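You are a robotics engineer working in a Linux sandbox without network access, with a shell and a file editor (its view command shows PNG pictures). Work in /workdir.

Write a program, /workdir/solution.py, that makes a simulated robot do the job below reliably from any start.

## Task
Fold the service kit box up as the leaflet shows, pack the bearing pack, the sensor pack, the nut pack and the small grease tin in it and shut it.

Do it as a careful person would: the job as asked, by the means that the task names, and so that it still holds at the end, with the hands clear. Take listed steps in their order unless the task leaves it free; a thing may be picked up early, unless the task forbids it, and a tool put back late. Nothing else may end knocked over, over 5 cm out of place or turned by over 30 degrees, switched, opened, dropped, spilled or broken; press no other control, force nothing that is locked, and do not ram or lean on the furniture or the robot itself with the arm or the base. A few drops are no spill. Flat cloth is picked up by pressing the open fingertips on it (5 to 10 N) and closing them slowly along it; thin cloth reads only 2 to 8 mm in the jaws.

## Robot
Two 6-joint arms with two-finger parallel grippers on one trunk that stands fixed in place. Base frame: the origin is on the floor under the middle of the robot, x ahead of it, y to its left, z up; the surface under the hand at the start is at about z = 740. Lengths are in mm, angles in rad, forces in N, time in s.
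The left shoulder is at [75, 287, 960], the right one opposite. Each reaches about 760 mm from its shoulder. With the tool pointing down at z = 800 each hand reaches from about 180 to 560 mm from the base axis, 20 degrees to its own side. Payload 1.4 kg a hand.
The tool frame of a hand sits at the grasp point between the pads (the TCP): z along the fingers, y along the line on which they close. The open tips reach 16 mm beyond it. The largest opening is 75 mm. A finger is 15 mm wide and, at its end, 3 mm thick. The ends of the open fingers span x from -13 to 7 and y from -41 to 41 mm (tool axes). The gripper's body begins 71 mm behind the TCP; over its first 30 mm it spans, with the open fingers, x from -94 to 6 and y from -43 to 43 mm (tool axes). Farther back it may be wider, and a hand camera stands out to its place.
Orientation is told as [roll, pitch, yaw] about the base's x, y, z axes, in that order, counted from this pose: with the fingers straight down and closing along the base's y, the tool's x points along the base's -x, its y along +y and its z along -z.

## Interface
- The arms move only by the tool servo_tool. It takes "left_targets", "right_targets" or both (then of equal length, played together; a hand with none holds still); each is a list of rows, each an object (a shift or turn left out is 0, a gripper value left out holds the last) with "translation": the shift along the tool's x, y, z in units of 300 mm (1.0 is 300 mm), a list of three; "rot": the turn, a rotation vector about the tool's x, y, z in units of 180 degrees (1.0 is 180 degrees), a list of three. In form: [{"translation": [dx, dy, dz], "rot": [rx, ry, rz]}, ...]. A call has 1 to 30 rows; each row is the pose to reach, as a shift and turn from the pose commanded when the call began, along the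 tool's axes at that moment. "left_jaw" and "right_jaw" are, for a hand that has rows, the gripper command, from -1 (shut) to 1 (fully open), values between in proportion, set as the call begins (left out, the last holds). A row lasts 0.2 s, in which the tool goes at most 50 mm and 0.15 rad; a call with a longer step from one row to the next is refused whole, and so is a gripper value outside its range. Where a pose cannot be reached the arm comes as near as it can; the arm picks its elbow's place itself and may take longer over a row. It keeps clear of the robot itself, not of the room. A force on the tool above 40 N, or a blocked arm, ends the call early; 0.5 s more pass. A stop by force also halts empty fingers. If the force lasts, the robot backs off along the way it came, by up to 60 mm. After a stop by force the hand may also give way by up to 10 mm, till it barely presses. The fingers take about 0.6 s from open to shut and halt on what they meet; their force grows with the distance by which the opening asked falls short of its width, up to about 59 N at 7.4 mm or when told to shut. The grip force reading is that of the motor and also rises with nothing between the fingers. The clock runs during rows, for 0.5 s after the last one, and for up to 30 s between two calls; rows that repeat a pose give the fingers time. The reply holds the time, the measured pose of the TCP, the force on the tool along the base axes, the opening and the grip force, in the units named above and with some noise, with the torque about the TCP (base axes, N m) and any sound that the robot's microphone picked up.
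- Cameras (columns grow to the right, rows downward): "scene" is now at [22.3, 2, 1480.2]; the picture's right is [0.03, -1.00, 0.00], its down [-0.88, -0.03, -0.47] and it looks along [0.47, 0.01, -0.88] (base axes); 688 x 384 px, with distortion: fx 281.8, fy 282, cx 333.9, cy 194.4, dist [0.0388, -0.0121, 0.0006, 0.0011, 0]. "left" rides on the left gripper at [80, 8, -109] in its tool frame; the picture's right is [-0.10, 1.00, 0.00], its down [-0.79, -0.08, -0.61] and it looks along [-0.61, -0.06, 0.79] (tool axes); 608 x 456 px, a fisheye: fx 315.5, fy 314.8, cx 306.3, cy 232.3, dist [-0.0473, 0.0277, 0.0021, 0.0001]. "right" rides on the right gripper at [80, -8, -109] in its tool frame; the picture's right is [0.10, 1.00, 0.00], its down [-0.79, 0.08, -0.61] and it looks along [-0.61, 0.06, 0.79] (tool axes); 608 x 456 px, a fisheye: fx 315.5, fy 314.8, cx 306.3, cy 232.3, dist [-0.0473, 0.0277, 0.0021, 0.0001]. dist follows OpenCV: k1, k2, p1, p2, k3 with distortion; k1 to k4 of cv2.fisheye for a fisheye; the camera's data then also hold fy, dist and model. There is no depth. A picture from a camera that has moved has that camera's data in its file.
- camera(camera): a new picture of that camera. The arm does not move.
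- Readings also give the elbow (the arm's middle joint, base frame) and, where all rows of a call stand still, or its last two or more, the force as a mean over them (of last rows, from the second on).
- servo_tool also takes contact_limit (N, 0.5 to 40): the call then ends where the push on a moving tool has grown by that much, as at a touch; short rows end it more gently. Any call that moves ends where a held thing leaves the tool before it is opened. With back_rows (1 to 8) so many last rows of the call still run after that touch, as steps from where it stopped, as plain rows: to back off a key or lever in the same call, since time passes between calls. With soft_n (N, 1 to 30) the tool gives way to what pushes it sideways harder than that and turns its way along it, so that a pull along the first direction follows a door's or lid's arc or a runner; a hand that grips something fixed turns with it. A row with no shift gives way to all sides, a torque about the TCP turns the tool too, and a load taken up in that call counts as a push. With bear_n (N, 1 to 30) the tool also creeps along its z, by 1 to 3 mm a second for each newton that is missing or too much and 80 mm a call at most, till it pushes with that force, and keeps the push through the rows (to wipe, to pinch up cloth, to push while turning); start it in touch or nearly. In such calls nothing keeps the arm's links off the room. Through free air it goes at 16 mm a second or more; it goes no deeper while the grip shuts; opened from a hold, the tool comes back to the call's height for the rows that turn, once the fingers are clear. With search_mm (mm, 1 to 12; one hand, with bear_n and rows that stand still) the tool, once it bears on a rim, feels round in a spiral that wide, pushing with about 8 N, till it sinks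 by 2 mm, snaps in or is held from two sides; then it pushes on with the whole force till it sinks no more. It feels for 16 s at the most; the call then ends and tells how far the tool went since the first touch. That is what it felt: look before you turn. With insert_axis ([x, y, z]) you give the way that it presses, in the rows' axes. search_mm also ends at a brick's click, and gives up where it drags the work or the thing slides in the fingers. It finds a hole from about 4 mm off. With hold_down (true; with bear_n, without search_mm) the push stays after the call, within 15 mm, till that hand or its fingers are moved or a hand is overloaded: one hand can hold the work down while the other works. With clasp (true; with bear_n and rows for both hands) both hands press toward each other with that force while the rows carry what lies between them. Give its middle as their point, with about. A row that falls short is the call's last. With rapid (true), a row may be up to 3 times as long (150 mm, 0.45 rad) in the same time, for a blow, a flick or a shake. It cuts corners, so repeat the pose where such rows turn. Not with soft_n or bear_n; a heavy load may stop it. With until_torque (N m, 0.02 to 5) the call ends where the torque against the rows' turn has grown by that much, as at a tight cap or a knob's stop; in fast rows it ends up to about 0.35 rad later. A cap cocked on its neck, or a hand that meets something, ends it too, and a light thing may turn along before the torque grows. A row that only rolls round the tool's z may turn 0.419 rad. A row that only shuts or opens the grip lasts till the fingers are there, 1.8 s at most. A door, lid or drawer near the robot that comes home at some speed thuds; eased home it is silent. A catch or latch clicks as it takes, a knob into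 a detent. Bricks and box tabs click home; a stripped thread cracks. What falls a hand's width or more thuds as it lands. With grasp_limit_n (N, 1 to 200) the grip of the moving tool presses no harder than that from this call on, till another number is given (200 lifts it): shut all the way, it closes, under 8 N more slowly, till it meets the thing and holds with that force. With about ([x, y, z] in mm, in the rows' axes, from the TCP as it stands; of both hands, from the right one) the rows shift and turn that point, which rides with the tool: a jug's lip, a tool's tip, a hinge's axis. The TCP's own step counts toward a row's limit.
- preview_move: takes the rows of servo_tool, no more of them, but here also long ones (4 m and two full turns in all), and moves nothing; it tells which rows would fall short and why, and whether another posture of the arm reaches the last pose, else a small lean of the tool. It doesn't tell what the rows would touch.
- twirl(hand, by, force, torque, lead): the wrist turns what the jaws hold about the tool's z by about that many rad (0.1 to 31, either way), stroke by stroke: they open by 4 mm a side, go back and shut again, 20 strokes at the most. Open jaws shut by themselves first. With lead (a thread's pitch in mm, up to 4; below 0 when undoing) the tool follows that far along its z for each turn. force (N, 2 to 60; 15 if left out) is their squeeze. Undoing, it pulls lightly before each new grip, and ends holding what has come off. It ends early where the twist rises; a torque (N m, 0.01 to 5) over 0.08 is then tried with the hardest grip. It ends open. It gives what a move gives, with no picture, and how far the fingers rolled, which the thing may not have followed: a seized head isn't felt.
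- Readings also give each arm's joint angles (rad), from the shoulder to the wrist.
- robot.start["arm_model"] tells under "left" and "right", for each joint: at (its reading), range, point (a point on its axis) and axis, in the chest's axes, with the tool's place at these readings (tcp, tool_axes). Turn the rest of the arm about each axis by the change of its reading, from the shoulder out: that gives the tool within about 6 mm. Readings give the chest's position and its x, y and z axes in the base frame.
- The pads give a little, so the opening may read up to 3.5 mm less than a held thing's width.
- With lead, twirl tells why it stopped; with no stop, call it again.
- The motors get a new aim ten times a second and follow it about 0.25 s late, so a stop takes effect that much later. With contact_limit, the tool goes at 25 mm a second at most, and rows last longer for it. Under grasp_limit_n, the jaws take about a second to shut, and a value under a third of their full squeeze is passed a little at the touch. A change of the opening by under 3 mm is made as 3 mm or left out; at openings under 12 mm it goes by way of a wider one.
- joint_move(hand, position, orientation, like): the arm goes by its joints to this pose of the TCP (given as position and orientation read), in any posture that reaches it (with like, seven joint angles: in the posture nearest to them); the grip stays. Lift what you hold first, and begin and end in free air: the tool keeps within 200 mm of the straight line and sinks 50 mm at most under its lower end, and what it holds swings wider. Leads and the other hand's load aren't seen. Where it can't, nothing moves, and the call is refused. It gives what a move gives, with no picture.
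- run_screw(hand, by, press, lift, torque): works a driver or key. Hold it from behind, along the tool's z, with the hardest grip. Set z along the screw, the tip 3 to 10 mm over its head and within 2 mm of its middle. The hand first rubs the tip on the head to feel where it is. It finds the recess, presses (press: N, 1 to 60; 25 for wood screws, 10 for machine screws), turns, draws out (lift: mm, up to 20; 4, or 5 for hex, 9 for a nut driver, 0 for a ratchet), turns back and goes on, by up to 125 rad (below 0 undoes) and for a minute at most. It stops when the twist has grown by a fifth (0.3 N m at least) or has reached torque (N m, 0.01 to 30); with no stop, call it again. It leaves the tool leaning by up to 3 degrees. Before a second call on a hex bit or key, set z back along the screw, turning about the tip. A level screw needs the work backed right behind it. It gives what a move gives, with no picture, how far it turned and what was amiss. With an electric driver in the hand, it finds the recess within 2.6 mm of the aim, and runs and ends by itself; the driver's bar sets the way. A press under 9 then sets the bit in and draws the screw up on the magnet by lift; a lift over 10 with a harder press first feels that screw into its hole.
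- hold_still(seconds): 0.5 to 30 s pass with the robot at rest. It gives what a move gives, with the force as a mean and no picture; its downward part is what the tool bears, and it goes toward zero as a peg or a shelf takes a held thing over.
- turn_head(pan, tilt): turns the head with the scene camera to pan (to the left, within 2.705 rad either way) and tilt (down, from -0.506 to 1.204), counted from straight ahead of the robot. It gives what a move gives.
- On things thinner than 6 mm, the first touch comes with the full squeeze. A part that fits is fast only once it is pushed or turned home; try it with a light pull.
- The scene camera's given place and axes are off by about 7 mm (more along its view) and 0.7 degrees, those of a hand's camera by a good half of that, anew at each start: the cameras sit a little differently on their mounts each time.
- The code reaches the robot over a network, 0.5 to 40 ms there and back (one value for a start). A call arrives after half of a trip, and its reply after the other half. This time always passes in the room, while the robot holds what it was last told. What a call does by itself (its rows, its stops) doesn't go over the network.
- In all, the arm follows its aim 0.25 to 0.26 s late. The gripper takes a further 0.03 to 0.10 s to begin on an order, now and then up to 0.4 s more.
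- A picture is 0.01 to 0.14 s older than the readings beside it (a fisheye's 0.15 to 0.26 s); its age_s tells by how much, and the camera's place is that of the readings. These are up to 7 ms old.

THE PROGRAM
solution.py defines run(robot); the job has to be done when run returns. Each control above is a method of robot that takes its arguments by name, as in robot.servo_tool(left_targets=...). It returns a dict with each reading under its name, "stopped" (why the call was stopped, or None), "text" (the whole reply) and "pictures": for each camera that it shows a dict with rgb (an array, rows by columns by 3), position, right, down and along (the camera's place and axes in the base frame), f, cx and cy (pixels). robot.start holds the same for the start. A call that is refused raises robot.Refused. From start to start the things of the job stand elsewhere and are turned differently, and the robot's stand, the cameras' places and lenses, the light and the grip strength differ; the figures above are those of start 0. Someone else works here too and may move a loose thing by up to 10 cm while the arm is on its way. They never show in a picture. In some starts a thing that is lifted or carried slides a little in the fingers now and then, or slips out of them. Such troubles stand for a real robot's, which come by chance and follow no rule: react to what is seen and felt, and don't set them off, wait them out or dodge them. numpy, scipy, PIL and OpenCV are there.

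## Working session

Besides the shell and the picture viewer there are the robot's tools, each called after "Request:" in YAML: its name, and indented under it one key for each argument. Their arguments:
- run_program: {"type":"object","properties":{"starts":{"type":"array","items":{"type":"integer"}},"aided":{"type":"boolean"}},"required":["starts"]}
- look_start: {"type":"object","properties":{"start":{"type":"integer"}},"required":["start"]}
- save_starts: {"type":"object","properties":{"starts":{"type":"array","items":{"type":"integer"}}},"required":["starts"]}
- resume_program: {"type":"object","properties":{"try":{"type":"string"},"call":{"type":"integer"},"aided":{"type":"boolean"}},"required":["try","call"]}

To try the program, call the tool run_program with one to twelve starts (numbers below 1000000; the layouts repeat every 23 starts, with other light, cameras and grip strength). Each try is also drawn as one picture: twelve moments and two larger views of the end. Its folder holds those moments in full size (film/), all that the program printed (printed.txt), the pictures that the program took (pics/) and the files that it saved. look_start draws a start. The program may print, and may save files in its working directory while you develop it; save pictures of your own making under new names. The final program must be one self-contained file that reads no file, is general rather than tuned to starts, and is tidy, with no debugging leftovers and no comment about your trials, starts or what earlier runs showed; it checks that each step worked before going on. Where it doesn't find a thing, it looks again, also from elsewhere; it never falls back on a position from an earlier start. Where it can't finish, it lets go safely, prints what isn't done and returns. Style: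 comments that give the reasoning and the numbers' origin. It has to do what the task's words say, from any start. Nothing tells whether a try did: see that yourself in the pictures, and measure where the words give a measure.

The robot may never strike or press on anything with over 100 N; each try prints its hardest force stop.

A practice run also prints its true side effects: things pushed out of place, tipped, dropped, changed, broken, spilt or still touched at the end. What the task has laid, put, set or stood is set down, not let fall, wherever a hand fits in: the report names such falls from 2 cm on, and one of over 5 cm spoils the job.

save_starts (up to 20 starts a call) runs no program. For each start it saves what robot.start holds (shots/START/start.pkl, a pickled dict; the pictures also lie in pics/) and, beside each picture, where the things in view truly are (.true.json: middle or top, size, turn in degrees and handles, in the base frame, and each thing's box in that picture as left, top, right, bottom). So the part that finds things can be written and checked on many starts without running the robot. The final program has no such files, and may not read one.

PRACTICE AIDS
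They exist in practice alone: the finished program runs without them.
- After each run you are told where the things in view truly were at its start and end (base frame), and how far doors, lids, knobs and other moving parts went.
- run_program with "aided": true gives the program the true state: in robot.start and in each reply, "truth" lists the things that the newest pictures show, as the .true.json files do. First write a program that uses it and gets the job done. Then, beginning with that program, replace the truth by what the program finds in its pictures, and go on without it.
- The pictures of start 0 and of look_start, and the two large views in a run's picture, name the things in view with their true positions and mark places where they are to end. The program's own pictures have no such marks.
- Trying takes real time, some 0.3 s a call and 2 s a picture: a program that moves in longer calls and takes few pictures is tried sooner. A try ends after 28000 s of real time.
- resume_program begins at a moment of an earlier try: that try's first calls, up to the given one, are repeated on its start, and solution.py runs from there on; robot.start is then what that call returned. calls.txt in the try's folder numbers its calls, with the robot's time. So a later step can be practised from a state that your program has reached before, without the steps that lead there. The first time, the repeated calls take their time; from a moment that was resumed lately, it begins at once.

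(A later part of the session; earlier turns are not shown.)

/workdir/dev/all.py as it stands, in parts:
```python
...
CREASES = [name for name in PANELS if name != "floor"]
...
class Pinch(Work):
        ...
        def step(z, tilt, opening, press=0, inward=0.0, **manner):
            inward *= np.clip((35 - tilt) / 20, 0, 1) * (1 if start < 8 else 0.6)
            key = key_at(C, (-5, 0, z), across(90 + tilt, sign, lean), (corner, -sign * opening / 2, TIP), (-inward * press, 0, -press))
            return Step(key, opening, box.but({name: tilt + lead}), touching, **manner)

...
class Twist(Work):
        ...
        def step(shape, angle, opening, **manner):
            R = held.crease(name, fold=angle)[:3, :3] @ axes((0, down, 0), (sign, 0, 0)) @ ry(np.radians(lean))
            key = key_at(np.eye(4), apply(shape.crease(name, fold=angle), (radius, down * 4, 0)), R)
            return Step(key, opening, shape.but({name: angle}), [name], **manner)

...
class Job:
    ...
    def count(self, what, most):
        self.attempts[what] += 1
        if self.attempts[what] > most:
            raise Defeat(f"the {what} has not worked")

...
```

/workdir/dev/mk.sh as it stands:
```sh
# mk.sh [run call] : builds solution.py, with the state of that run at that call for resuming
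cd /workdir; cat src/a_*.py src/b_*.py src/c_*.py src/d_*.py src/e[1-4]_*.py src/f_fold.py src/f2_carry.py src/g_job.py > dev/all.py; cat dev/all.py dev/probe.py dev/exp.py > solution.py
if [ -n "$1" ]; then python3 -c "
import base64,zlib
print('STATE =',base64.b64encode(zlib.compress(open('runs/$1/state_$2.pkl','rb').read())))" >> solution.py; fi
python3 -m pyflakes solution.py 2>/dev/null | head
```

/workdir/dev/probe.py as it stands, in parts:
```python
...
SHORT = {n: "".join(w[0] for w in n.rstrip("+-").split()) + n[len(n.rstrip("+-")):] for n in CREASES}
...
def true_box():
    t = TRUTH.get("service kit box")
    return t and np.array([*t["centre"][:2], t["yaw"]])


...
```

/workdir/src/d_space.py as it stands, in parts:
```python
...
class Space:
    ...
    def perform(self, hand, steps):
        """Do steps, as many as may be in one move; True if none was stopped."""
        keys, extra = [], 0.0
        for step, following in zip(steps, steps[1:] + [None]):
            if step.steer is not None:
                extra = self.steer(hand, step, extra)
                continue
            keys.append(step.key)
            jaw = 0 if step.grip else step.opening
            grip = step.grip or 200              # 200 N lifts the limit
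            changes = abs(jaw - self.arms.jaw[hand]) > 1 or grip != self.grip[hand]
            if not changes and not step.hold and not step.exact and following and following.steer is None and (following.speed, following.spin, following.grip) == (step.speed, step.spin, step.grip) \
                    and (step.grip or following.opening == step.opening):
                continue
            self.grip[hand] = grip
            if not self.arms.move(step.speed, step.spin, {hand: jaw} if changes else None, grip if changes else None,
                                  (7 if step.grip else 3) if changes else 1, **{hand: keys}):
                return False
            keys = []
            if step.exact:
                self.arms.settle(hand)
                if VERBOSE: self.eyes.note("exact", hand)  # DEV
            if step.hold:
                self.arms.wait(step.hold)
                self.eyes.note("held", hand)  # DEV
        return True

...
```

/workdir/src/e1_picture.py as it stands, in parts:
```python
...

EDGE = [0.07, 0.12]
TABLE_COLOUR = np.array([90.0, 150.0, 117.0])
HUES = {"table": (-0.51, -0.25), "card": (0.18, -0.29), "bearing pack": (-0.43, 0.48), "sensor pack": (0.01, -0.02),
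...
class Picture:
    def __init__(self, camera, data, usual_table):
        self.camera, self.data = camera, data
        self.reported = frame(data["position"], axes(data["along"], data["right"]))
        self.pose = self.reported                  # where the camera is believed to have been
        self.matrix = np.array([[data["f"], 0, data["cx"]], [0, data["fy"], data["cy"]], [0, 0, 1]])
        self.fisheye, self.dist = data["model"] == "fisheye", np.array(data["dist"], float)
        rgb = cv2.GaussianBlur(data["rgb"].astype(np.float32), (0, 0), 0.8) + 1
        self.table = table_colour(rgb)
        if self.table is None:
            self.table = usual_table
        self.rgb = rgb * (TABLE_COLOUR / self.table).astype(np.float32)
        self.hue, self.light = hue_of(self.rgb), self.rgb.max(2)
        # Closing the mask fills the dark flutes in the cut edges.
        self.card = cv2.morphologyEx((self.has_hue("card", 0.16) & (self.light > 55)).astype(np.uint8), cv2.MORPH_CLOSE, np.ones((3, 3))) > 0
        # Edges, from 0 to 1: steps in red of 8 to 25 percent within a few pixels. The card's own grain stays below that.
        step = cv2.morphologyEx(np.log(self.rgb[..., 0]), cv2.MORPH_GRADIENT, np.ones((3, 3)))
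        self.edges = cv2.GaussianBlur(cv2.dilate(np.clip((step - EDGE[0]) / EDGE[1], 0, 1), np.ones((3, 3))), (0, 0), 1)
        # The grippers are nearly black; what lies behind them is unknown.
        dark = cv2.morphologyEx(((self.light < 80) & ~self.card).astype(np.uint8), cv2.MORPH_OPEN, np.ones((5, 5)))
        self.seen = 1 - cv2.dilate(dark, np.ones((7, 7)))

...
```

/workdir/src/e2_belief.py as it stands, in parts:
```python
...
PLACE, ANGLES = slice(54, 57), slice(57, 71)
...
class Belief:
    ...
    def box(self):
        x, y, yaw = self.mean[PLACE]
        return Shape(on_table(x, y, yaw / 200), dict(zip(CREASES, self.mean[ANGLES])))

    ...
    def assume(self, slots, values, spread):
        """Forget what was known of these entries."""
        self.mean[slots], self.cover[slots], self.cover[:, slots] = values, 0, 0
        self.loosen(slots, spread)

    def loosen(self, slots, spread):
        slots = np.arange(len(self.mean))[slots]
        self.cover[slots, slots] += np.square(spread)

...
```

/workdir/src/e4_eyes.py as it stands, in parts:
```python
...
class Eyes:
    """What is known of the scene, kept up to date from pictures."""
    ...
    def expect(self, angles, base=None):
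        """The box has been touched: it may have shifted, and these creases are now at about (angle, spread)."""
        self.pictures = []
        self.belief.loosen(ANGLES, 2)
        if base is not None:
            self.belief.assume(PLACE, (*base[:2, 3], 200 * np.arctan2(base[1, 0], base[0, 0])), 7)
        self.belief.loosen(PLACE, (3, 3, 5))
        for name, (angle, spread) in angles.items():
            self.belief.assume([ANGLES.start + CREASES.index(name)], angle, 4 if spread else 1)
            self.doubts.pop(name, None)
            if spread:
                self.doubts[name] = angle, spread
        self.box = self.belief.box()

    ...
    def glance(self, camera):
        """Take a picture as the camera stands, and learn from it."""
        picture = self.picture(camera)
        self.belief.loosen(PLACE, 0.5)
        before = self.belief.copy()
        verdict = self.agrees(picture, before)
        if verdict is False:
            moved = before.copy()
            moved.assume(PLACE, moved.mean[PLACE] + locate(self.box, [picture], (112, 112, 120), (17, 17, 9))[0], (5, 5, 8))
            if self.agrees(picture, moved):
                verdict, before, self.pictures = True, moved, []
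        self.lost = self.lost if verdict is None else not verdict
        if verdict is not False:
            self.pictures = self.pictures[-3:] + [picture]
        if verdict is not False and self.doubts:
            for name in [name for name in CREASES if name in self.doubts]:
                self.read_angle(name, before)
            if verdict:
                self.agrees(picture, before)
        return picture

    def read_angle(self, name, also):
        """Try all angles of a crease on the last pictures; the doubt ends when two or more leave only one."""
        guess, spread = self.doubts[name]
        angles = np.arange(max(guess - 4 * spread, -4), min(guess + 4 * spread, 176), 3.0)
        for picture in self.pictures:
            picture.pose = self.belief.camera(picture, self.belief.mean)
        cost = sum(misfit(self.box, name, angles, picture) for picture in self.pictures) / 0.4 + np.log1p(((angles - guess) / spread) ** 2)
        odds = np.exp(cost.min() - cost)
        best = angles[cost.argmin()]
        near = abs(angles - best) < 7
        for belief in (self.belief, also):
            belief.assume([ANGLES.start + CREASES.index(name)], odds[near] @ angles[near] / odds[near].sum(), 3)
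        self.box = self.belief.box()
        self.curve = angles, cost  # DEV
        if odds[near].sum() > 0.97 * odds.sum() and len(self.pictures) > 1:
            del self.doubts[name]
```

View /workdir/runs/064_start12/film/10_796s.png

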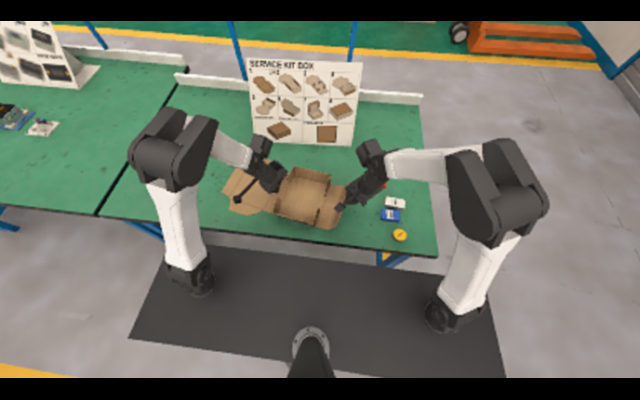

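```bash
cd /workdir; for r in 044 045 046 047; do echo "=== $r"; cut -c1-230 runs/${r}_start1/printed.txt | tail -32; done
```

```text
=== 044
look 441s 394,69,-1,0| fe-=87 fe+=84 be-=88 be+=87 f=42 i=27
[ 50.  -76.6   1.5]
holder left (0, 102) [ 0.2 -0.4 -0.9] [-0.7  0.6 -0.5] worker [-0.  -0.1 -1. ] [-1.  0.  0.] 20.728851660670543
STOP stopped in row 6 (right hand): the held thing left the tool; the commanded pose is now the measured one []
Traceback (most recent call last):
  File "solution.py", line 963, in run
    arms.move(25, jaws={hand: max(steps[i].opening - (0, 4, 7, 8, 10)[i - 8], 0)}, grip=200, rest=5, **{hand: keys[i]})
    ~~~~~~~~~^^^^^^^^^^^^^^^^^^^^^^^^^^^^^^^^^^^^^^^^^^^^^^^^^^^^^^^^^^^^^^^^^^^^^^^^^^^^^^^^^^^^^^^^^^^^^^^^^^^^^^^^^^
  File "solution.py", line 445, in move
    return self.play_rows(rows, jaws, grip, rest)
           ~~~~~~~~~~~~~~^^^^^^^^^^^^^^^^^^^^^^^^
  File "solution.py", line 483, in play_rows
    print("STOP", self.reply["stopped"], [self.reply[k] for k in self.reply if "reach" in k]); raise Trouble("stop")  # DEV
                                                                                               ^^^^^^^^^^^^^^^^^^^^^
<run_path>.Trouble: stop
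=== 045
look 441s 394,69,-1,0| fe-=87 fe+=84 be-=88 be+=87 f=42 i=27
[ 50.  -76.6   1.5]
holder left (0, 102) [ 0.2 -0.4 -0.9] [-0.7  0.6 -0.5] worker [-0.  -0.1 -1. ] [-1.  0.  0.] 20.728851660670543
STOP stopped in row 4 (right hand): the held thing left the tool; the commanded pose is now the measured one []
squeezed 467s 394,69,-1,0| s+=87 fe-=90 fe+=90 be-=88 be+=87 f=91 t=54 i=125 | r [ 44.1 -64.5  29.6] want [ 40.  -67.5  21. ] rot [ 0.4 -0.9 -0.3] F [-1.2 -1.6 14.8] w 9.0 59.9
-45 [[-0.77, -0.61, 0.2], [-0.49, 0.36, -0.79], [0.41, -0.71, -0.57]] 23.070970981109802
touch 477s 394,69,-1,0| s-=88 s+=88 fe-=90 fe+=90 be-=88 be+=87 f=91 t=57 i=122 | l [-12.1 -81.6 111.7] want [-45.  -70.5  58. ] rot [-6.1 -9.3  0.1] F [-0.9  0.2  0.5] w 0.0 27.4
F15 g200 [] 60.3 479s 394,69,-1,0| s-=88 s+=88 fe-=90 fe+=90 be-=88 be+=87 f=91 t=58 i=122 | l [-28.4 -57.2  44.7] want [-45.  -70.5  58. ] rot [ 5.8 -1.5  3.7] F [0.1 1.  0.2] w 0.0 27.2
F25 g200 [] 59.7 481s 394,69,-1,0| s-=88 s+=88 fe-=90 fe+=90 be-=72 be+=87 f=91 t=58 i=122 | l [-38.4 -37.4  11.1] want [-45.  -70.5  58. ] rot [14.   1.   5.3] F [2.2 0.6 3.7] w 0.0 27.3
F34 g200 [] 59.2 482s 394,69,-1,0| s-=88 s+=88 fe-=90 fe+=90 be-=70 be+=87 f=91 t=58 i=122 | l [-40.7 -33.5   4.8] want [-45.  -70.5  58. ] rot [15.7  1.8  5.6] F [ 0.8  1.4 13.1] w 0.0 27.6
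F34 g30 [] 31.4 486s 394,69,-1,0| s-=88 s+=88 fe-=90 fe+=90 be-=70 be+=87 f=90 t=59 i=121 | l [-40.7 -33.5   4.8] want [-45.  -70.5  58. ] rot [15.7  1.8  5.6] F [ 0.4  0.5 12.7] w 0.0 27.8
F34 g15 [] 18.7 489s 394,69,-1,0| s-=88 s+=88 fe-=90 fe+=90 be-=70 be+=87 f=90 t=60 i=120 | l [-40.7 -33.5   4.8] want [-45.  -70.5  58. ] rot [15.7  1.8  5.6] F [ 1.1 -0.1 11.7] w 0.0 27.2
F38 g8 [] 9.5 492s 394,69,-1,0| s-=88 s+=88 fe-=90 fe+=90 be-=70 be+=87 f=90 t=60 i=119 | l [-42.  -32.8   3.2] want [-45.  -70.5  58. ] rot [16.   2.1  5.4] F [-0.4  1.3 17.4] w 0.0 27.4
=== 046
look 441s 394,69,-1,0| fe-=87 fe+=84 be-=88 be+=87 f=42 i=27
holder left (0, 102) [ 0.2 -0.4 -0.9] [-1.  -0.1 -0.2] worker [-0.  -0.1 -1. ] [-1.  0.  0.] 32.44063573828694
STOP stopped in row 5 (right hand): the held thing left the tool; the commanded pose is now the measured one []
squeezed 469s 393,71,-1,0| s-=87 fe-=90 fe+=90 be-=88 be+=87 f=91 t=51 i=124 | r [-40.2 -64.   30.1] want [-40.  -67.5  21. ] rot [ 0.2  0.  -0.5] F [-1.3 -1.  16.7] w 10.1 39.4
low 474s 393,71,-1,0| s-=88 fe-=90 fe+=90 be-=88 be+=87 f=90 t=58 i=120 | r [ 55.7 -70.8  88.7] want [ 50.4 -73.2  78.7] rot [ 0.9 -1.  -0.2] F [1.6 0.9 8.2] w 9.8 5.6
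17 6 [] 476s 393,70,-1,0| s-=88 fe-=90 fe+=90 be-=88 be+=87 f=90 t=59 i=120 | r [ 59.  -71.7  70.3] want [ 56.  -73.2  70.1] rot [ 0.3 -0.5 -0.3] F [0.9 0.5 6.7] w 9.6 4.2
21 8 [] 478s 394,69,-1,1| s-=88 fe-=90 fe+=90 be-=88 be+=87 f=90 t=61 i=119 | r [ 62.5 -73.1  63.9] want [ 59.9 -73.2  62.9] rot [-1.3 -1.7 -0.6] F [-3.6 -0.3  9.5] w 9.3 5.1
25 10 [] 480s 395,68,0,4| s-=88 fe-=90 fe+=90 be-=88 be+=87 f=90 t=63 i=117 | r [ 68.5 -72.9  64.2] want [ 63.4 -73.2  55.5] rot [-1.9 -3.4 -0.3] F [-3.6 -1.4 13.7] w 9.3 5.4
26 18 [] 481s 395,68,0,4| s-=88 fe-=90 fe+=90 be-=88 be+=87 f=90 t=68 i=112 | r [ 68.1 -72.8  61.1] want [ 64.1 -73.2  53.6] rot [-2.  -3.8  0.1] F [-3.3  0.4 20.2] w 9.3 5.5
27 26 [('heard', 'click, click')] 483s 395,68,0,4| s-=89 fe-=90 fe+=90 be-=88 be+=87 f=90 t=80 i=100 | r [ 68.  -73.   53.3] want [ 64.9 -73.2  51.7] rot [-2.6 -3.3  0.7] F [-3.9  0.4 27.8] w 9.3 5.7
27 32 [] 485s 396,68,0,4| s-=89 fe-=90 fe+=90 be-=88 be+=87 f=90 t=84 i=96 | r [ 67.7 -73.   50.8] want [ 64.9 -73.2  51.7] rot [-2.1 -3.   0.9] F [-0.8  0.9 31.3] w 9.4 6.0
27 38 [] 486s 396,67,0,3| s-=89 fe-=90 fe+=90 be-=88 be+=87 f=90 t=91 i=90 | r [ 66.6 -72.9  48. ] want [ 64.9 -73.2  51.7] rot [-2.1 -2.9  1.1] F [-4.2  1.5 36.8] w 9.4 6.1
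STOP stopped in row 3 (right hand): the force on the tool passed its limit at 44 N (the readings are from after the stop); the commanded pose is now the measured one []
Traceback (most recent call last):
  File "solution.py", line 990, in run
    arms.move(20, rest=4, **{hand: k(lean, 10, F)}); eyes.note(f"{lean} {F} {odd(arms.reply)}", hand)
    ~~~~~~~~~^^^^^^^^^^^^^^^^^^^^^^^^^^^^^^^^^^^^^^
  File "solution.py", line 458, in move
    return self.play_rows(rows, jaws, grip, rest)
           ~~~~~~~~~~~~~~^^^^^^^^^^^^^^^^^^^^^^^^
  File "solution.py", line 500, in play_rows
    raise Trouble("stop")  # DEV
    ^^^^^^^^^^^^^^^^^^^^^
<run_path>.Trouble: stop
=== 047
look 441s 394,69,-1,0| fe-=87 fe+=84 be-=88 be+=87 f=42 i=27
holder left (0, 102) [ 0.2 -0.4 -0.9] 42 worker [40, -1] 10
heard click, click
seat 25 476s 394,69,-1,0| s-=89 fe-=90 fe+=90 be-=88 be+=87 f=90 t=81 i=100 | r [ 68.8 -72.1  56.2] want [ 69.1 -73.2  54.1] rot [-1.3 -0.9 -0. ] F [-0.8  0.8 27.2] w 9.4 5.7
look 484s 394,69,-1,0| s-=89 fe-=90 fe+=90 be-=88 be+=87 f=90 t=79 i=100
pinch left ['wing-', '43', '0', '-1', '0', '38']
held 513s 393,69,-1,0| s-=89 fe-=90 fe+=90 be-=88 be+=87 f=90 t=79 i=100 | l [-67.2 199.6 -12.4] want [-82.  199.    1.5] rot [-0.4 -4.  -1. ] F [ 0.5 -1.4 23.2] w 0.0 9.9
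look 517s 394,68,-2,0| s-=89 fe-=90 fe+=90 be-=88 be+=87 f=90 t=79 i=100
pinch left ['wing-', '43', '0', '-1', '0', '38']
held 546s 394,68,-2,0| s-=89 fe-=90 fe+=90 be-=88 be+=87 f=90 t=79 i=100 | l [-68.8 201.  -12.8] want [-82.  199.    1.5] rot [-0.1 -3.3 -1.3] F [ 0.2  0.  22.2] w 0.0 38.0
look 551s 394,68,-2,0| s-=89 fe-=90 fe+=90 be-=88 be+=87 f=90 t=79 i=100 w-=2
pinch left ['wing-', '43', '0', '-1', '0', '38']
held 580s 395,68,-2,0| s-=89 fe-=90 fe+=90 be-=88 be+=87 f=90 t=79 i=100 w-=43 | l [-82.4 201.6  -1.1] want [-82.  199.    1.5] rot [ 0.9  0.1 -0.4] F [-0.4  0.8 26.6] w 39.4 11.8
look 584s 395,68,-2,0| s-=89 fe-=90 fe+=90 be-=88 be+=87 f=90 t=79 i=100 w-=22
holder right (40, 160) [ 0.   0.7 -0.7] 8 worker ['wing-', 152, 0, [0.0, 0.0, -1.0]] 17
held 635s 395,69,-2,0| s-=89 s+=89 fe-=90 fe+=90 be-=88 be+=87 f=90 t=79 i=100 w-=155 | l [-62.3 201.6  15.7] want [-61.1 199.   18.1] rot [0.9 0.1 0.3] F [-2.2 -0.5  4. ] w 0.0 0.0
look 640s 395,69,-2,0| s-=89 s+=89 fe-=90 fe+=90 be-=88 be+=87 f=90 t=79 i=100 w-=92
pinch left ['wing+', '43', '0', '1', '0', '38']
held 680s 395,69,-2,0| s-=89 s+=89 fe-=90 fe+=90 be-=88 be+=87 f=90 t=79 i=100 w-=92 w+=41 | l [ 72.7 197.7  -7.4] want [ 82.  199.    1.5] rot [-0.5  2.   0. ] F [ 3.3 -0.6 21.2] w 40.3 6.4
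look 684s 394,69,-1,0| s-=89 s+=89 fe-=90 fe+=90 be-=88 be+=87 f=90 t=79 i=100 w-=92 w+=20
holder right (-40, 160) [ 0.2  0.4 -0.9] 27 worker ['wing+', 152, np.float64(40.150000000000006), [0.0, 0.0, -1.0]] 17
held 733s 394,69,-1,0| s-=89 s+=89 fe-=90 fe+=90 be-=88 be+=87 f=90 t=79 i=100 w-=92 w+=9 | l [ 29.4 237.8   4.7] want [ 61.6 239.2  19.2] rot [-0.   6.5  0.9] F [0.9 0.1 0. ] w 0.6 0.0
look 738s 393,68,-1,0| s-=89 s+=89 fe-=90 fe+=90 be-=88 be+=87 f=90 t=79 i=100 w-=92 w+=9
pinch left ['flap', '43', '0', '1', '0', '38']
held 772s 393,69,-1,0| s-=89 s+=89 fe-=90 fe+=90 be-=88 be+=87 f=90 t=79 i=100 fl=43 w-=92 w+=9 | l [ -5.3 265.6  -0.4] want [  0.  265.4   1.5] rot [-0.1  0.6  0.9] F [-0.1  1.8 25. ] w 41.1 6.9
look 777s 393,67,-1,0| s-=89 s+=89 fe-=90 fe+=90 be-=88 be+=87 f=90 t=79 i=100 fl=21 w-=92 w+=9
holder right (-40, 160) [ 0.2  0.4 -0.9] 36 worker ['flap', 155, 0, [-0.1, -0.2, -1.0]] 28
held 815s 393,67,-1,0| s-=89 s+=89 fe-=90 fe+=90 be-=88 be+=87 f=90 t=79 i=100 fl=169 w-=92 w+=9 | l [ -6.3 239.7   9.5] want [  0.  243.4  16.8] rot [-0.6  1.2  0.2] F [-0.2  1.1  2.7] w 0.0 46.0
look 820s 393,67,-1,0| s-=89 s+=89 fe-=90 fe+=90 be-=88 be+=87 f=90 t=79 i=100 fl=101 w-=92 w+=9
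```

```bash
cd /workdir; grep -n "def roll" -A75 runs/047_start1/solution.py | cut -c1-200 | head -130
```

```text
911:    def roll_plan(self, along, sign):
912-        """Open fingers astride the front wall: the leading one rolls the inner wall over, the other backs the front."""
913-        box = self.eyes.box
914-        start, top, inner = (box.angles[name] for name in ("front", "top", "inner"))
915-        C, family = box.crease("front", sign * along), with_children("front")
916-        touching, wide = family + ["front ear+", "front ear-"], 52
917-
918-        def on_wall(front, top, over):
919-            """The spot on the inner wall that the leading fingertip keeps to."""
920-            return (polar(PANELS["front"].length, front) + polar(PANELS["top"].length, front + top) + polar(34, front + over) +
921-                    polar(CARD / 2, front + over - 90))
922-
923-        def step(front, top, over, force, tilt=36, opening=wide):
924-            key = key_at(C, on_wall(front, top, over), across(90 - tilt, sign), (0, -sign * opening / 2, TIP), force)
925-            return Step(key, opening, box.but({"front": front, "top": top, "inner": over - top}), touching, speed=25)
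926-
927-        steps = []
928-        for angle in np.linspace(start, 90, 3):
929-            steps.append(step(angle, top, top + inner, polar(2.2 * (angle - start) / (90 - start + 1), angle + 90)))
930-            steps[-1].key = against(steps[-1].key, C[:3, 0], steps[-1].box, family, wide).pushing(steps[-1].key.force)
931-        steps = [Step(steps[0].key.shifted(turn(C, shift)), wide, box) for shift in ((30, 0, 40), (10, 0, 0))] + steps
932-        steps += [step(90, 12, over, polar(3.5, 180 + over)) for over in np.linspace(top + inner, 90, 4)[1:]]
933-        backing = np.array([CARD / 2, 0, 22])
934-        for top, over, press, squeeze in ((12, 100, 12, 0), (15, 120, 16, 4), (25, 140, 14, 7), (45, 160, 12, 8), (60, 180, 12, 9)):
935-            line = on_wall(90, top, over) - backing
936-            tilt = np.clip(np.degrees(np.arctan2(line[2], -line[0])) - (over - 100) / 10, -5, 36)
937-            steps.append(step(90, top, over, (0, 0, -press), tilt, np.linalg.norm(line)))
938-            steps[-1].opening -= squeeze
939-        done = steps[-1].box.but({"top": 90, "inner": 90, "side+": 90, "side-": 90})
940-
941-        def seat(lean, height, press, opening=10, grip=8):
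942-            key = key_at(C, (-3.4, 0, height), across(90, sign, lean), (-6, 0, TIP))
943-            return Step(Key(key.pose, (0, 0, -press), (-85, 0, -71)), opening, done, touching + ["body", "side+", "side-"], speed=20, grip=grip)
944-
945-        steps += [seat(0, 19, 0), seat(12, 9, 5), seat(24, 9, 10), seat(26, 9, 20), seat(20, 9, 0), seat(20, 9, 0, 26, None)]
946-        return steps + [drawn_out(steps[-1], 65)]
947-
948:    def roll(self):
949-        options = [(abs(along - 40) / 2, (along, sign)) for along in (40, 30, 50) for sign in (1, -1)]
950-        hand, steps = self.with_holder(options, self.roll_plan)
951-        clicks = self.arms.clicks
952-        self.space.travel(hand, steps[0].key.pose, steps[0].opening)
953-        self.arms.move(grip=200, **{hand: steps[1].key})
954-        if self.space.perform(hand, steps[2:-3]):
955-            for press in (25, 29, 33, 37, 41):
956-                if self.arms.clicks >= clicks + 2 or not self.arms.move(rest=4, **{hand: steps[-4].key.pushing((0, 0, -press))}):
957-                    break
958-                self.eyes.note(f"seat {press}", hand)  # DEV
959-        self.space.perform(hand, steps[-3:])
960-        self.back_off(OTHER[hand])
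961-
962-    def flap_plan(self, top, low, along, sign, lean):
963-        """Fingers that hold the flap by its faces and turn it; the lid leans back as far as the wrist needs."""
964-        box = self.eyes.box
965-        back, start = box.angles["back"], box.angles["flap"]
966-
967-        def step(share, angle, opening, **manner):
968-            shape = box.but({"back": back + share * min(low - back, 0), "flap": angle})
969-            key = key_at(shape.crease("flap", along) @ frame(R=ry(-np.radians(angle))), (14, 0, 0), across(0, sign, lean))
970-            return Step(key, opening, shape, ["flap", "lid"], **manner)
971-
972-        steps = [step(0, start, 30)] + [step(share, start + share * (top - start), 3, grip=45) for share in np.linspace(0, 1, 6)]
973-        steps[-1].hold = 12
974-        steps += [step(0.6, SET * top, 3, grip=45), step(0.6, SET * top, 26)]
975-        return [drawn_out(steps[0], 50)] + steps + [drawn_out(steps[-1], 50)]
976-
977-    def fold_flap(self):
978-        options = [((143 - top) * 2 + (50 - low) / 4 + abs(lean) / 3 + abs(along - 30) / 10, (top, low, along * sign, sign, lean))
979-                   for top in (143, 138, 130) for low in (45, 30, 15, 2) for along in (30, 0, 50) for sign in (1, -1) for lean in (0, -15, 15, -30)]
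980-        self.two_handed(options, self.flap_plan)
981-
982-    def lid_plan(self, name, top, along, R):
983-        steps = self.push_plan(name, top, along, R)
984-        box = steps[-1].box
985-        steps += [self.push(box.but({"lid": angle}), "lid", along, R) for angle in np.linspace(box.angles["lid"], 42, 3)[1:]]
986-        steps += [self.push(box.but({"lid": angle, "flap": 100, "wing+": 90, "wing-": 90}), "lid", along, R) for angle in (55, 67, 78, 90)]
987-        return steps + [drawn_out(steps[-1], 50)]
988-
989-    def tuck_plan(self, along, R, boxes):
990-        """Shut fingers that push the flap in behind the front wall, 18 mm above it."""
991-        base = self.eyes.box.base
992-        keys = [key_at(np.eye(4), apply(base, (along, y, 72)), R) for y in (-125, -90, -66)]
993-        return [Step(key, 0, boxes[0], ["flap"], speed=30) for key in keys] + [Step(keys[-1], 0, boxes[1], ["flap", "lid"])]
994-
995-    def shut(self):
996-        hand, steps = self.with_holder(self.push_options("back", 90), self.lid_plan, -5)
997-        other = OTHER[hand]
998-        self.go(hand, steps[:-5])
999-        self.eyes.note("half", hand)  # DEV
1000-        self.back_off(other, 110)
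1001-        self.space.perform(hand, steps[-5:-3])
1002-        self.eyes.note("low", hand)  # DEV
1003-        self.eyes.box = steps[-4].box.but({"flap": 75})
1004-        options = [(cost + abs(along) / 10, (along, R, [step.box for step in steps[-4:-2]])) for along in (0, -30, 30)
1005-                   for cost, R in leanings(self.eyes.box.base, (0, 1, 0), 45) if cost < 6]
1006-        tuck = self.space.choose(other, options, self.tuck_plan, self.space.swept(hand, steps[-4:-1]))[0]
1007-        self.go(other, tuck[:3])
1008-        self.eyes.note("tucked", other)  # DEV
1009-        self.space.perform(hand, steps[-3:-2])
1010-        self.eyes.note("in", hand)  # DEV
1011-        self.space.perform(other, tuck[1::-1])
1012-        for press in (3, 8, 14, 20):
1013-            self.arms.move(30, rest=4, **{hand: steps[-2].key.pushing((0, 0, -press))})
1014-            self.eyes.note(f"press {press}", hand)  # DEV
1015-        self.arms.wait(15)
1016-        self.back_off(hand)
1017-CAL={h:np.array(v) for h,v in {'left': [0.154, -2.482, 1.954, -0.735, 0.378, 4.941, -0.0, 0.185, 0.319, 1.209, 1.53, 0.0, 5.96, 2.284, -1.857, -0.671, -3.23, -0.31], 'right': [0.425, 1.3, -0.124,
1018-
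1019-
1020-import pickle
1021-np.set_printoptions(precision=1, suppress=True, linewidth=170)
1022-NAMES = {"left side": "side-", "right side": "side+", "left front ear": "front ear-", "right front ear": "front ear+", "left back ear": "back ear-",
1023-         "right back ear": "back ear+", "front wall": "front", "wall top": "top", "inner wall": "inner", "back wall": "back", "lid": "lid", "lid flap": "flap",
```

```bash
cd /workdir; python3 - <<'E'
import re
def sub(f,a,b,n=1):
    s=open(f).read(); assert s.count(a)>=1,(f,a); open(f,'w').write(s.replace(a,b) if n==0 else s.replace(a,b,n))
sub('src/e1_picture.py','EDGE = [0.07, 0.12]\n','')
sub('src/e1_picture.py','np.clip((step - EDGE[0]) / EDGE[1], 0, 1)','np.clip((step - 0.07) / 0.12, 0, 1)')
sub('src/e1_picture.py','steps in red of 8 to 25 percent','steps in red of 7 to 20 percent')
sub('src/e4_eyes.py','self.belief.loosen(ANGLES, 2)','self.belief.loosen(ANGLES, 2 * (self.belief.mean[ANGLES] > 6))          # what lies flat stays flat')
sub('src/e4_eyes.py','self.pictures[-3:]','self.pictures[-6:]')
sub('src/e4_eyes.py','min(guess + 4 * spread, 176), 3.0)','min(guess + 4 * spread, 115), 3.0)          # no crease keeps more')
sub('src/d_space.py','''            keys = []
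            if step.exact:''','''            keys = []
            if VERBOSE: self.eyes.note(f"step {steps.index(step)}", hand)  # DEV
            if step.exact:''')
sub('src/d_space.py','if not changes and not step.hold','if not VERBOSE and not changes and not step.hold')
E
cat > dev/exp.py <<'E'
STOP_AT = "wing|flap|side|ear|top|front"
VERBOSE.append(1)
_restore = restore
def restore(robot, state):
    job = _restore(robot, state)
    job.eyes.belief.assume([ANGLES.start + CREASES.index("front ear-")], 89, 3); job.eyes.belief.assume([ANGLES.start + CREASES.index("wing-")], 0, 1); job.eyes.box = job.eyes.belief.box()
    return job
_note = Eyes.note
def note(self, tag, hand=None):
    _note(self, tag, hand)
    if hand: print("      ", " ".join(f"{SHORT[n]}={FRESH[n]['now']:.0f}" for n in CREASES if n in FRESH), "box", true_box())
Eyes.note = note
E
sh dev/mk.sh 064_start12 309; grep -n "now" runs/064_start12/pics/*.json | head -2; ls runs/064_start12/pics | wc -l
```

```text
180
```

Request:
resume_program:
  try: "064_start12"
  call: 309
  aided: true

```text
start 12: the program ran to its end; ended at 888 s after 43 calls; force stops 0; side effects: none; picture: runs/065_start12/film.png
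truly, at the start (base frame, mm): service kit box middle [426.0, 207.0, 741.0], turned 10.0 degrees; bearing pack middle [314.0, -142.0, 749.0], turned -99.0 degrees; service kit box inside top [426.0, 208.0, 743.0], turned 10.0 degrees; sensor pack middle [428.0, -252.0, 749.0], turned -5.0 degrees; nut pack middle [494.0, -110.0, 749.0], turned 72.0 degrees; small grease tin middle [303.0, -262.0, 749.0], turned 134.0 degrees; service kit box left front ear middle [329.0, 85.0, 741.0], turned to -0.0 degrees (shut 90.0, open 0.0); service kit box left side middle [311.0, 186.0, 741.0], turned to 0.0 degrees (shut 90.0, open 0.0); service kit box front wall middle [444.0, 106.0, 741.0], turned to -0.0 degrees (shut 90.0, open 0.0); service kit box wall top middle [449.0, 77.0, 741.0], turned to -0.0 degrees (shut 90.0, open 0.0); service kit box inner wall middle [454.0, 49.0, 741.0], turned to -0.0 degrees (shut 90.0, open 0.0); service kit box left back ear middle [293.0, 286.0, 741.0], turned to 0.0 degrees (shut 90.0, open 0.0); service kit box back wall middle [408.0, 307.0, 741.0], turned to -0.0 degrees (shut 90.0, open 0.0); service kit box left lid wing middle [285.0, 387.0, 741.0], turned to 0.0 degrees (shut 90.0, open 0.0); service kit box right front ear middle [559.0, 126.0, 741.0], turned to -0.0 degrees (shut 90.0, open 0.0); service kit box right side middle [541.0, 227.0, 741.0], turned to 0.0 degrees (shut 90.0, open 0.0)
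truly, at the end (base frame, mm): service kit box middle [401.0, 82.0, 742.0], turned -12.0 degrees; bearing pack middle [375.0, -234.0, 749.0], turned 0.0 degrees; service kit box inside top [401.0, 84.0, 743.0], turned -12.0 degrees; sensor pack middle [428.0, -252.0, 749.0], turned -5.0 degrees; nut pack middle [513.0, -195.0, 749.0], turned 179.0 degrees; small grease tin middle [303.0, -262.0, 749.0], turned 134.0 degrees; service kit box wall top middle [387.0, 15.0, 795.0], turned to 34.6 degrees (shut 90.0, open 0.0); service kit box inner wall middle [392.0, 40.0, 806.0], turned to 30.1 degrees (shut 90.0, open 0.0); service kit box front wall middle [386.0, 10.0, 767.0], turned to 96.0 degrees (shut 90.0, open 0.0); service kit box back wall middle [422.0, 182.0, 742.0], turned to -0.0 degrees (shut 90.0, open 0.0); service kit box left front ear middle [274.0, 18.0, 772.0], turned to 57.3 degrees (shut 90.0, open 0.0); service kit box lid middle [442.0, 277.0, 741.0], turned to 0.0 degrees (shut 90.0, open 0.0); service kit box left back ear middle [309.0, 177.0, 775.0], turned to 88.1 degrees (shut 90.0, open 0.0); service kit box left lid wing middle [339.0, 302.0, 742.0], turned to 0.0 degrees (shut 90.0, open 0.0); service kit box left side middle [287.0, 106.0, 748.0], turned to 13.8 degrees (shut 90.0, open 0.0); service kit box right back ear middle [524.0, 133.0, 775.0], turned to 86.1 degrees (shut 90.0, open 0.0)
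truly, parts that move: service kit box left front ear turns from 90 (shut) to 0 (open) degrees: -0 at the start, -0.5 to 165.4 on the way, 57.3 at the end; service kit box left side turns from 90 (shut) to 0 (open) degrees: 0 at the start, 0 to 129.5 on the way, 13.8 at the end; service kit box front wall turns from 90 (shut) to 0 (open) degrees: -0 at the start, -5.6 to 142.3 on the way, 96 at the end; service kit box wall top turns from 90 (shut) to 0 (open) degrees: -0 at the start, -1 to 64.5 on the way, 34.6 at the end; service kit box inner wall turns from 90 (shut) to 0 (open) degrees: -0 at the start, -0 to 72.6 on the way, 30.1 at the end; service kit box left back ear turns from 90 (shut) to 0 (open) degrees: 0 at the start, -1 to 150.1 on the way, 88.1 at the end; service kit box back wall turns from 90 (shut) to 0 (open) degrees: -0 at the start, -1.2 to 4.6 on the way, -0 at the end; service kit box left lid wing turns from 90 (shut) to 0 (open) degrees: 0 at the start, 0 to 0 on the way, 0 at the end
 fe-=152 be-=88 box [401.  82. -12.]
step 15 864s call 338 f=118 t=11 i=48 fe+=158 s-=53 fe-=157 | r [ 76.5 -63.5  92.7] want [ 67.6 -73.2  57.8] F [ 2.9 -1.  17.8] w 0.0 37.2
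       f=118 t=11 i=48 b=-0 l=0 fe+=158 be+=86 s-=53 fe-=157 be-=88 box [401.  82. -12.]
step 16 865s call 339 f=122 t=18 i=48 s-=48 fe-=161 | r [ 77.5 -63.8  77. ] want [ 69.1 -73.2  54.1] F [ 5.3  0.9 25.2] w 0.0 37.2
       f=122 t=18 i=48 b=-0 l=0 be+=86 s-=48 fe-=161 be-=88 w-=0 box [401.  82. -12.]
seat 25 867s call 340 f=128 t=59 s-=38 fe-=163 | r [ 77.6 -61.3  65.5] want [ 69.1 -73.2  54.1] F [ 8.   2.5 25.1] w 0.0 36.9
       f=128 t=59 i=31 b=-0 l=0 be+=86 s-=38 fe-=163 be-=88 w-=0 box [401.  82. -12.]
seat 29 869s call 341 f=131 t=64 s-=31 fe-=165 | r [ 76.3 -61.7  56.8] want [ 69.1 -73.2  54.1] F [ 6.8  2.8 26.8] w 0.0 36.6
       f=131 t=64 i=26 b=-0 l=0 be+=86 s-=31 fe-=165 be-=88 w-=0 box [401.  82. -12.]
seat 33 870s call 342 f=134 t=64 i=19 s-=24 fe-=164 | r [ 76.2 -63.1  50. ] want [ 69.1 -73.2  54.1] F [ 8.7  3.  29.1] w 0.0 36.7
       f=134 t=64 i=19 b=-0 l=0 be+=86 s-=24 fe-=164 be-=88 w-=0 box [401.  82. -12.]
seat 37 872s call 343 f=139 t=63 i=11 s-=14 fe-=152 | r [ 75.5 -61.8  44.3] want [ 69.1 -73.2  54.1] F [ 8.7  2.3 31. ] w 0.0 35.9
       f=139 t=63 i=11 b=-0 l=0 be+=86 s-=14 fe-=152 be-=88 w-=0 box [401.  82. -12.]
seat 41 873s call 344 f=142 t=61 i=6 s-=-0 fe-=99 | r [ 73.2 -60.8  38.7] want [ 69.1 -73.2  54.1] F [10.9  3.9 32.5] w 0.0 36.9
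       f=142 t=61 i=6 b=-0 l=0 be+=86 s-=-0 fe-=99 be-=88 w-=0 box [401.  82. -12.]
step 0 876s call 345 f=139 t=46 i=23 s-=5 fe-=98 | r [ 69.2 -46.8  91.1] want [ 64.  -73.2  65.2] F [1.5 5.2 4.8] w 0.0 36.6
       f=139 t=46 i=23 b=-0 l=0 be+=86 s-=5 fe-=98 be-=88 w-=0 box [401.  82. -12.]
step 1 878s call 346 f=136 t=47 s-=14 fe-=98 | r [ 69.3 -37.5  96.9] want [ 64.  -73.2  65.2] F [2.2 7.  6. ] w 25.2 0.0
       f=136 t=47 i=24 b=-0 l=0 be+=86 s-=14 fe-=98 be-=88 w-=0 box [401.  82. -12.]
step 2 884s call 347 f=96 t=35 s-=14 fe-=57 | r [ 39.4 -73.6 163.9] want [ 39.  -73.2 163.5] F [ 0.3  1.2 -1.3] w 25.9 0.0
       f=96 t=35 i=30 b=-0 l=0 be+=86 s-=14 fe-=57 be-=88 w-=0 box [401.  82. -12.]
  #3 l 887s 56/73 d[-0.   0.3 -0.1] e[7 -2 0] f=98?(96) t=32?(35) i=29?(30) s+=18? be+=85?(86) s-=74(14) fe-=89(57)
  #4 r 887s 113/134 d[1.2 0.1 0.3] e[6 -2 0] f=98(96) t=32(35) i=29(30) s+=18? be+=86(86) fe-=89(57)
  #5 s 887s 93/111 e[7 -2 0] s+=14 fe-=89(57)
FAILED Defeat('stop here') 
end call 352 887s real 89s cpu 3s
```

```bash
cd /workdir; head -42 runs/065_start12/printed.txt | cut -c1-190
```

```text
-- advance call 309 820s real 0s box [408.   79.5 -11.9]
== roll of the inner wall: right 9 [40, -1] (0, 102) call 309
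step 0 824s call 312  | l [-23.6 129.5  67.4] want [-21.7 126.2  60.3] F [-0.7 -0.8  0.3] w 0.0 40.3
       f=44 t=1 i=28 b=-0 l=0 fe+=90 be+=86 fe-=89 be-=88 w-=0 box [401.  82. -12.]
step 1 826s call 313  | l [ -0.1 106.4  16. ] want [ -0. 102.  10.] F [-0.1  0.3  1.4] w 0.0 40.2
       f=44 t=1 i=28 b=-0 l=0 be+=86 w+=0 s-=74 be-=88 w-=0 box [401.  82. -12.]
step 2 827s call 314  | l [  1.5 106.3  12.2] want [ -0. 102.   6.] F [-0.2 -0.1  0.2] w 0.0 39.8
       f=44 t=1 i=28 b=-0 l=0 be+=86 w+=0 s-=74 be-=88 w-=0 box [401.  82. -12.]
step 3 828s call 315  | l [ -0.7 105.8   7.8] want [ -0. 102.   2.] F [0.5 0.6 0.4] w 0.0 40.5
       f=44 t=1 i=28 b=-0 l=0 be+=86 w+=0 s-=74 be-=88 w-=0 box [401.  82. -12.]
step 4 830s call 316  | l [ -3.  108.8   4.7] want [ -0. 102.   4.] F [-0.  -1.3 16.4] w 0.0 39.5
       f=44 t=1 i=28 b=-0 l=0 be+=86 w+=0 s-=74 be-=88 w-=0 box [401.  82. -12.]
step 5 830s call 317  | l [ -2.9 108.2   4.9] want [ -0. 102.   4.] F [ 1.   0.3 16.5] w 0.0 39.8
       f=44 t=1 i=28 b=-0 l=0 be+=86 w+=0 s-=74 be-=88 w-=0 box [401.  82. -12.]
step 6 832s call 318  | l [ -2.9 108.2   4.9] want [ -0. 102.   4.] F [ 1.7 -0.7 17.3] w 0.0 39.6
       f=44 t=1 i=28 b=-0 l=0 be+=86 w+=0 s-=74 be-=88 w-=0 box [401.  82. -12.]
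step 7 832s call 319  | l [ -2.9 108.2   4.9] want [ -0. 102.   4.] F [ 0.9 -1.7 16.4] w 0.0 40.1
       f=44 t=1 i=28 b=-0 l=0 be+=86 w+=0 s-=74 be-=88 w-=0 box [401.  82. -12.]
step 8 833s call 320  | l [ -2.9 108.2   4.9] want [ -0. 102.   4.] F [ 0.7 -1.3 16.4] w 0.0 40.5
       f=44 t=1 i=28 b=-0 l=0 be+=86 w+=0 s-=74 be-=88 w-=0 box [401.  82. -12.]
step 0 837s call 323  | r [ -39.9 -163.6  114.9] want [ -40.  -162.8  114.1] F [ 0.3  0.7 -0.1] w 52.2 0.1
       f=44 t=1 i=28 b=-0 l=0 be+=86 w+=0 fe-=89 be-=88 w-=0 box [401.  82. -12.]
step 1 838s call 324  | r [ -41.5 -143.9   72.3] want [ -40.  -142.8   74.1] F [ 0.4 -0.3  0. ] w 52.2 0.1
       f=44 t=1 i=28 b=-0 l=0 be+=86 w+=0 fe-=89 be-=88 w-=0 box [401.  82. -12.]
step 2 840s call 325  | r [ -37.8 -132.3   73.7] want [ -40.  -132.8   74.1] F [-1.2 -0.1  0.2] w 52.2 0.0
       f=44 t=1 i=28 b=-0 l=0 fe+=90 be+=86 fe-=89 be-=88 w-=0 box [401.  82. -12.]
step 3 842s call 326 f=65 t=2 | r [ -39.7 -100.1   89.6] want [ -40.  -100.4   88.9] F [-0.5 -1.9  0.1] w 52.2 0.1
       f=65 t=2 i=29 b=1 l=0 fe+=90 be+=86 fe-=89 be-=88 w-=0 box [401.  82. -12.]
step 4 844s call 327 f=87 t=4 i=33 | r [-39.3 -60.8  94.1] want [-40.  -64.9  90.8] F [-0.3 -2.9 -0.2] w 52.2 0.1
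       f=87 t=4 i=33 b=3 l=0 fe+=90 be+=86 s-=74 fe-=89 be-=88 box [401.  82. -12.]
step 5 846s call 328 f=93 t=7 i=42 fe+=102 fe-=99 | r [-39.5 -51.8  80.6] want [-40.  -51.5  83.6] F [ 1.1 -2.8  1.9] w 52.2 0.1
       f=93 t=7 i=42 b=-0 l=0 fe+=102 be+=86 s-=74 fe-=99 be-=88 box [401.  82. -12.]
step 6 847s call 329 f=94 t=12 i=53 fe+=108 fe-=104 | r [-39.5 -45.7  71.8] want [-40.  -44.1  73.1] F [-0.4 -2.2  3.5] w 52.6 0.7
       f=94 t=12 i=53 b=-0 l=0 fe+=108 be+=86 s-=74 fe-=104 be-=88 box [401.  82. -12.]
step 7 848s call 330 f=95 t=15 i=59 fe+=117 fe-=108 | r [-39.1 -43.   66. ] want [-40.  -41.2  60.7] F [-1.2 -5.5  6.8] w 52.2 0.2
       f=95 t=15 i=59 b=-0 l=0 fe+=117 be+=86 s-=75 fe-=108 be-=88 box [401.  82. -12.]
step 8 850s call 331 f=95 t=15 i=64 fe+=117 fe-=110 | r [-39.1 -43.5  61.1] want [-40.  -41.4  54.7] F [-1.  -3.5 16.3] w 49.0 2.8
       f=95 t=15 i=64 b=-0 l=0 fe+=117 be+=86 s-=76 fe-=110 be-=88 box [401.  82. -12.]
step 9 852s call 332 f=95 t=13 i=70 fe+=115 fe-=110 | r [-38.9 -45.7  59.1] want [-40.  -44.6  43.4] F [-0.8 -6.2 23.1] w 36.0 6.1
       f=95 t=13 i=70 b=-0 l=0 fe+=115 be+=86 s-=77 fe-=110 be-=88 box [401.  82. -12.]
step 10 853s call 333 f=94 t=13 i=73 fe+=114 fe-=111 | r [-39.  -50.2  59.4] want [-40.  -50.7  33.6] F [-1.2 -7.1 25.5] w 23.4 7.5
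       f=94 t=13 i=73 b=-0 l=0 fe+=114 be+=86 s-=78 fe-=111 be-=88 box [401.  82. -12.]
```

```bash
cd /workdir; grep -h "^held" runs/063_*/printed.txt runs/064_*/printed.txt | cut -c1-60 | grep -E "s[+-]=1" ; grep -h -A3 "sweep of the side" runs/063_*/printed.txt runs/064_*/printed.txt | cut -c1-150 | head -70
```

```text
== sweep of the side-: left 30 [np.float64(48.2), [0.1, 0.2, -1.0]] (50, -158) call 28
  #9 r 88s 162/189 d[-1.  -2.2  4. ] e[6 -5 -0]
  #10 l 95s 68/71 d[-1.9  2.  -1.4] e[7 -5 -0]
STOP  ['row 8 (row 8: the arm would meet the other arm; short by 4.0 mm and 0.0 rad)']
sweep of the side-: the hand was stopped
STOP  ['row 1 (row 1: the arm would meet the other arm; short by 19.0 mm and 0.017 rad)']
  #11 l 128s 53/83 LOST d[0. 0. 0.] e[7 -6 -0] s-=81?(77)
  #12 r 128s 146/185 d[ 0.4  1.4 -0.1] e[7 -7 -0] s-=77(77)
--
== sweep of the side+: left 4 [np.float64(48.2), [0.4, -0.3, -0.9]] (0, -35) call 112
  #21 r 282s 101/110 d[-1.  -1.2 -0.8] e[6 -6 -1]
  #22 l 291s 65/66 d[-1.3  0.3  0.2] e[6 -5 -1]
  #23 l 323s 67/69 d[-1.1 -1.6  0.1] e[7 -4 -0] s+=78(79)
--
== sweep of the side-: left 32 [np.float64(48.2), [0.1, 0.2, -1.0]] (50, -158) call 37
  #11 r 128s 145/175 d[ 0.7 -3.4  0.4] e[9 -2 0]
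  #12 l 135s 65/70 d[-1.4  2.5 -0.9] e[8 -2 0]
  #13 l 168s 107/113 d[ 5.5 -3.4 -1.5] e[1 -3 1] s-=111(76)
--
== sweep of the side+: left 16 [np.float64(48.2), [0.1, -0.2, -1.0]] (0, -102) call 59
  #14 r 183s 88/104 d[ 1.8 -1.5 -0.3] e[1 -2 0] s-=110(76)
  #15 l 191s 63/64 d[-8.8  3.5  0.7] e[4 -2 -0] s-=110(76)
  #16 l 224s 4/49 LOST d[0. 0. 0.] e[4 -2 -0] s+=81?(74) s-=110(76)
--
== sweep of the side-: left 37 [0, [0.1, 0.2, -1.0]] (-50, -158) call 26
  #9 r 77s 140/187 d[ 0.9 -0.5  0.5] e[7 2 0]
  #10 l 84s 67/68 d[ 0.6  1.8 -0.6] e[7 2 0]
  #11 l 116s 87/97 d[-5.6 -6.1 -0.4] e[2 1 1] s-=71(66)
--
== sweep of the side+: left 7 [0, [0.4, -0.3, -0.9]] (-50, -158) call 60
  #14 r 166s 64/76 d[-0.1  1.2 -0.3] e[7 1 0]
  #15 l 175s 45/45 d[ 0.8 -0.6  0.1] e[6 2 0]
  #16 l 208s 68/69 d[ 3.9 -6.8  0.2] e[7 3 1] s+=73(72)
--
== sweep of the side-: left 25 [48, [0.0, 0.0, -1.0]] (50, -158) call 41
  #15 r 166s 58/63 d[-0.2  0.7 -0. ] e[7 -6 -0] l=-1? s-=78?(77)
  #16 l 166s 82/84 d[ 0.6 -0.6 -0.2] e[7 -6 -0] l=-1 s-=76(77)
-- advance call 64 166s real 173s box [422.6 143.9  13.9]
--
== sweep of the side+: left 4 [48, [0.4, -0.3, -0.9]] (50, -102) call 134
  #30 r 378s 36/40 d[0.4 1.9 0. ] e[6 -6 -1] s+=79?(76)
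  #31 l 378s 69/70 d[ 0.2 -1.5  0.3] e[6 -6 -1] s+=76(76)
-- advance call 157 378s real 427s box [402.6  57.   35.3]
--
== sweep of the side-: left 31 [48, [0.1, 0.2, -1.0]] (50, -158) call 39
  #15 r 168s 112/122 d[ 0.1  0.8 -0.1] e[10 -5 -0] s-=80?(76)
  #16 l 168s 60/62 d[ 0.5 -0.8  0.3] e[10 -4 -0] s-=99?(76)
  #17 s 168s 10/10 e[10 -4 -0] s-=99(76)
--
== sweep of the side+: left 7 [48, [0.1, -0.2, -1.0]] (0, -102) call 63
  #18 r 183s 77/93 d[ 0.1 -1.5  0.2] e[10 -3 0] s-=99(76) fe-=-4?(0)
  #19 l 191s 59/61 d[0.3 1.1 0.5] e[10 -4 0] s-=99(76) fe-=-4(0)
  #20 r 224s 26/42 LOST d[0. 0. 0.] e[10 -4 0] s+=81?(78) s-=99(76)
```

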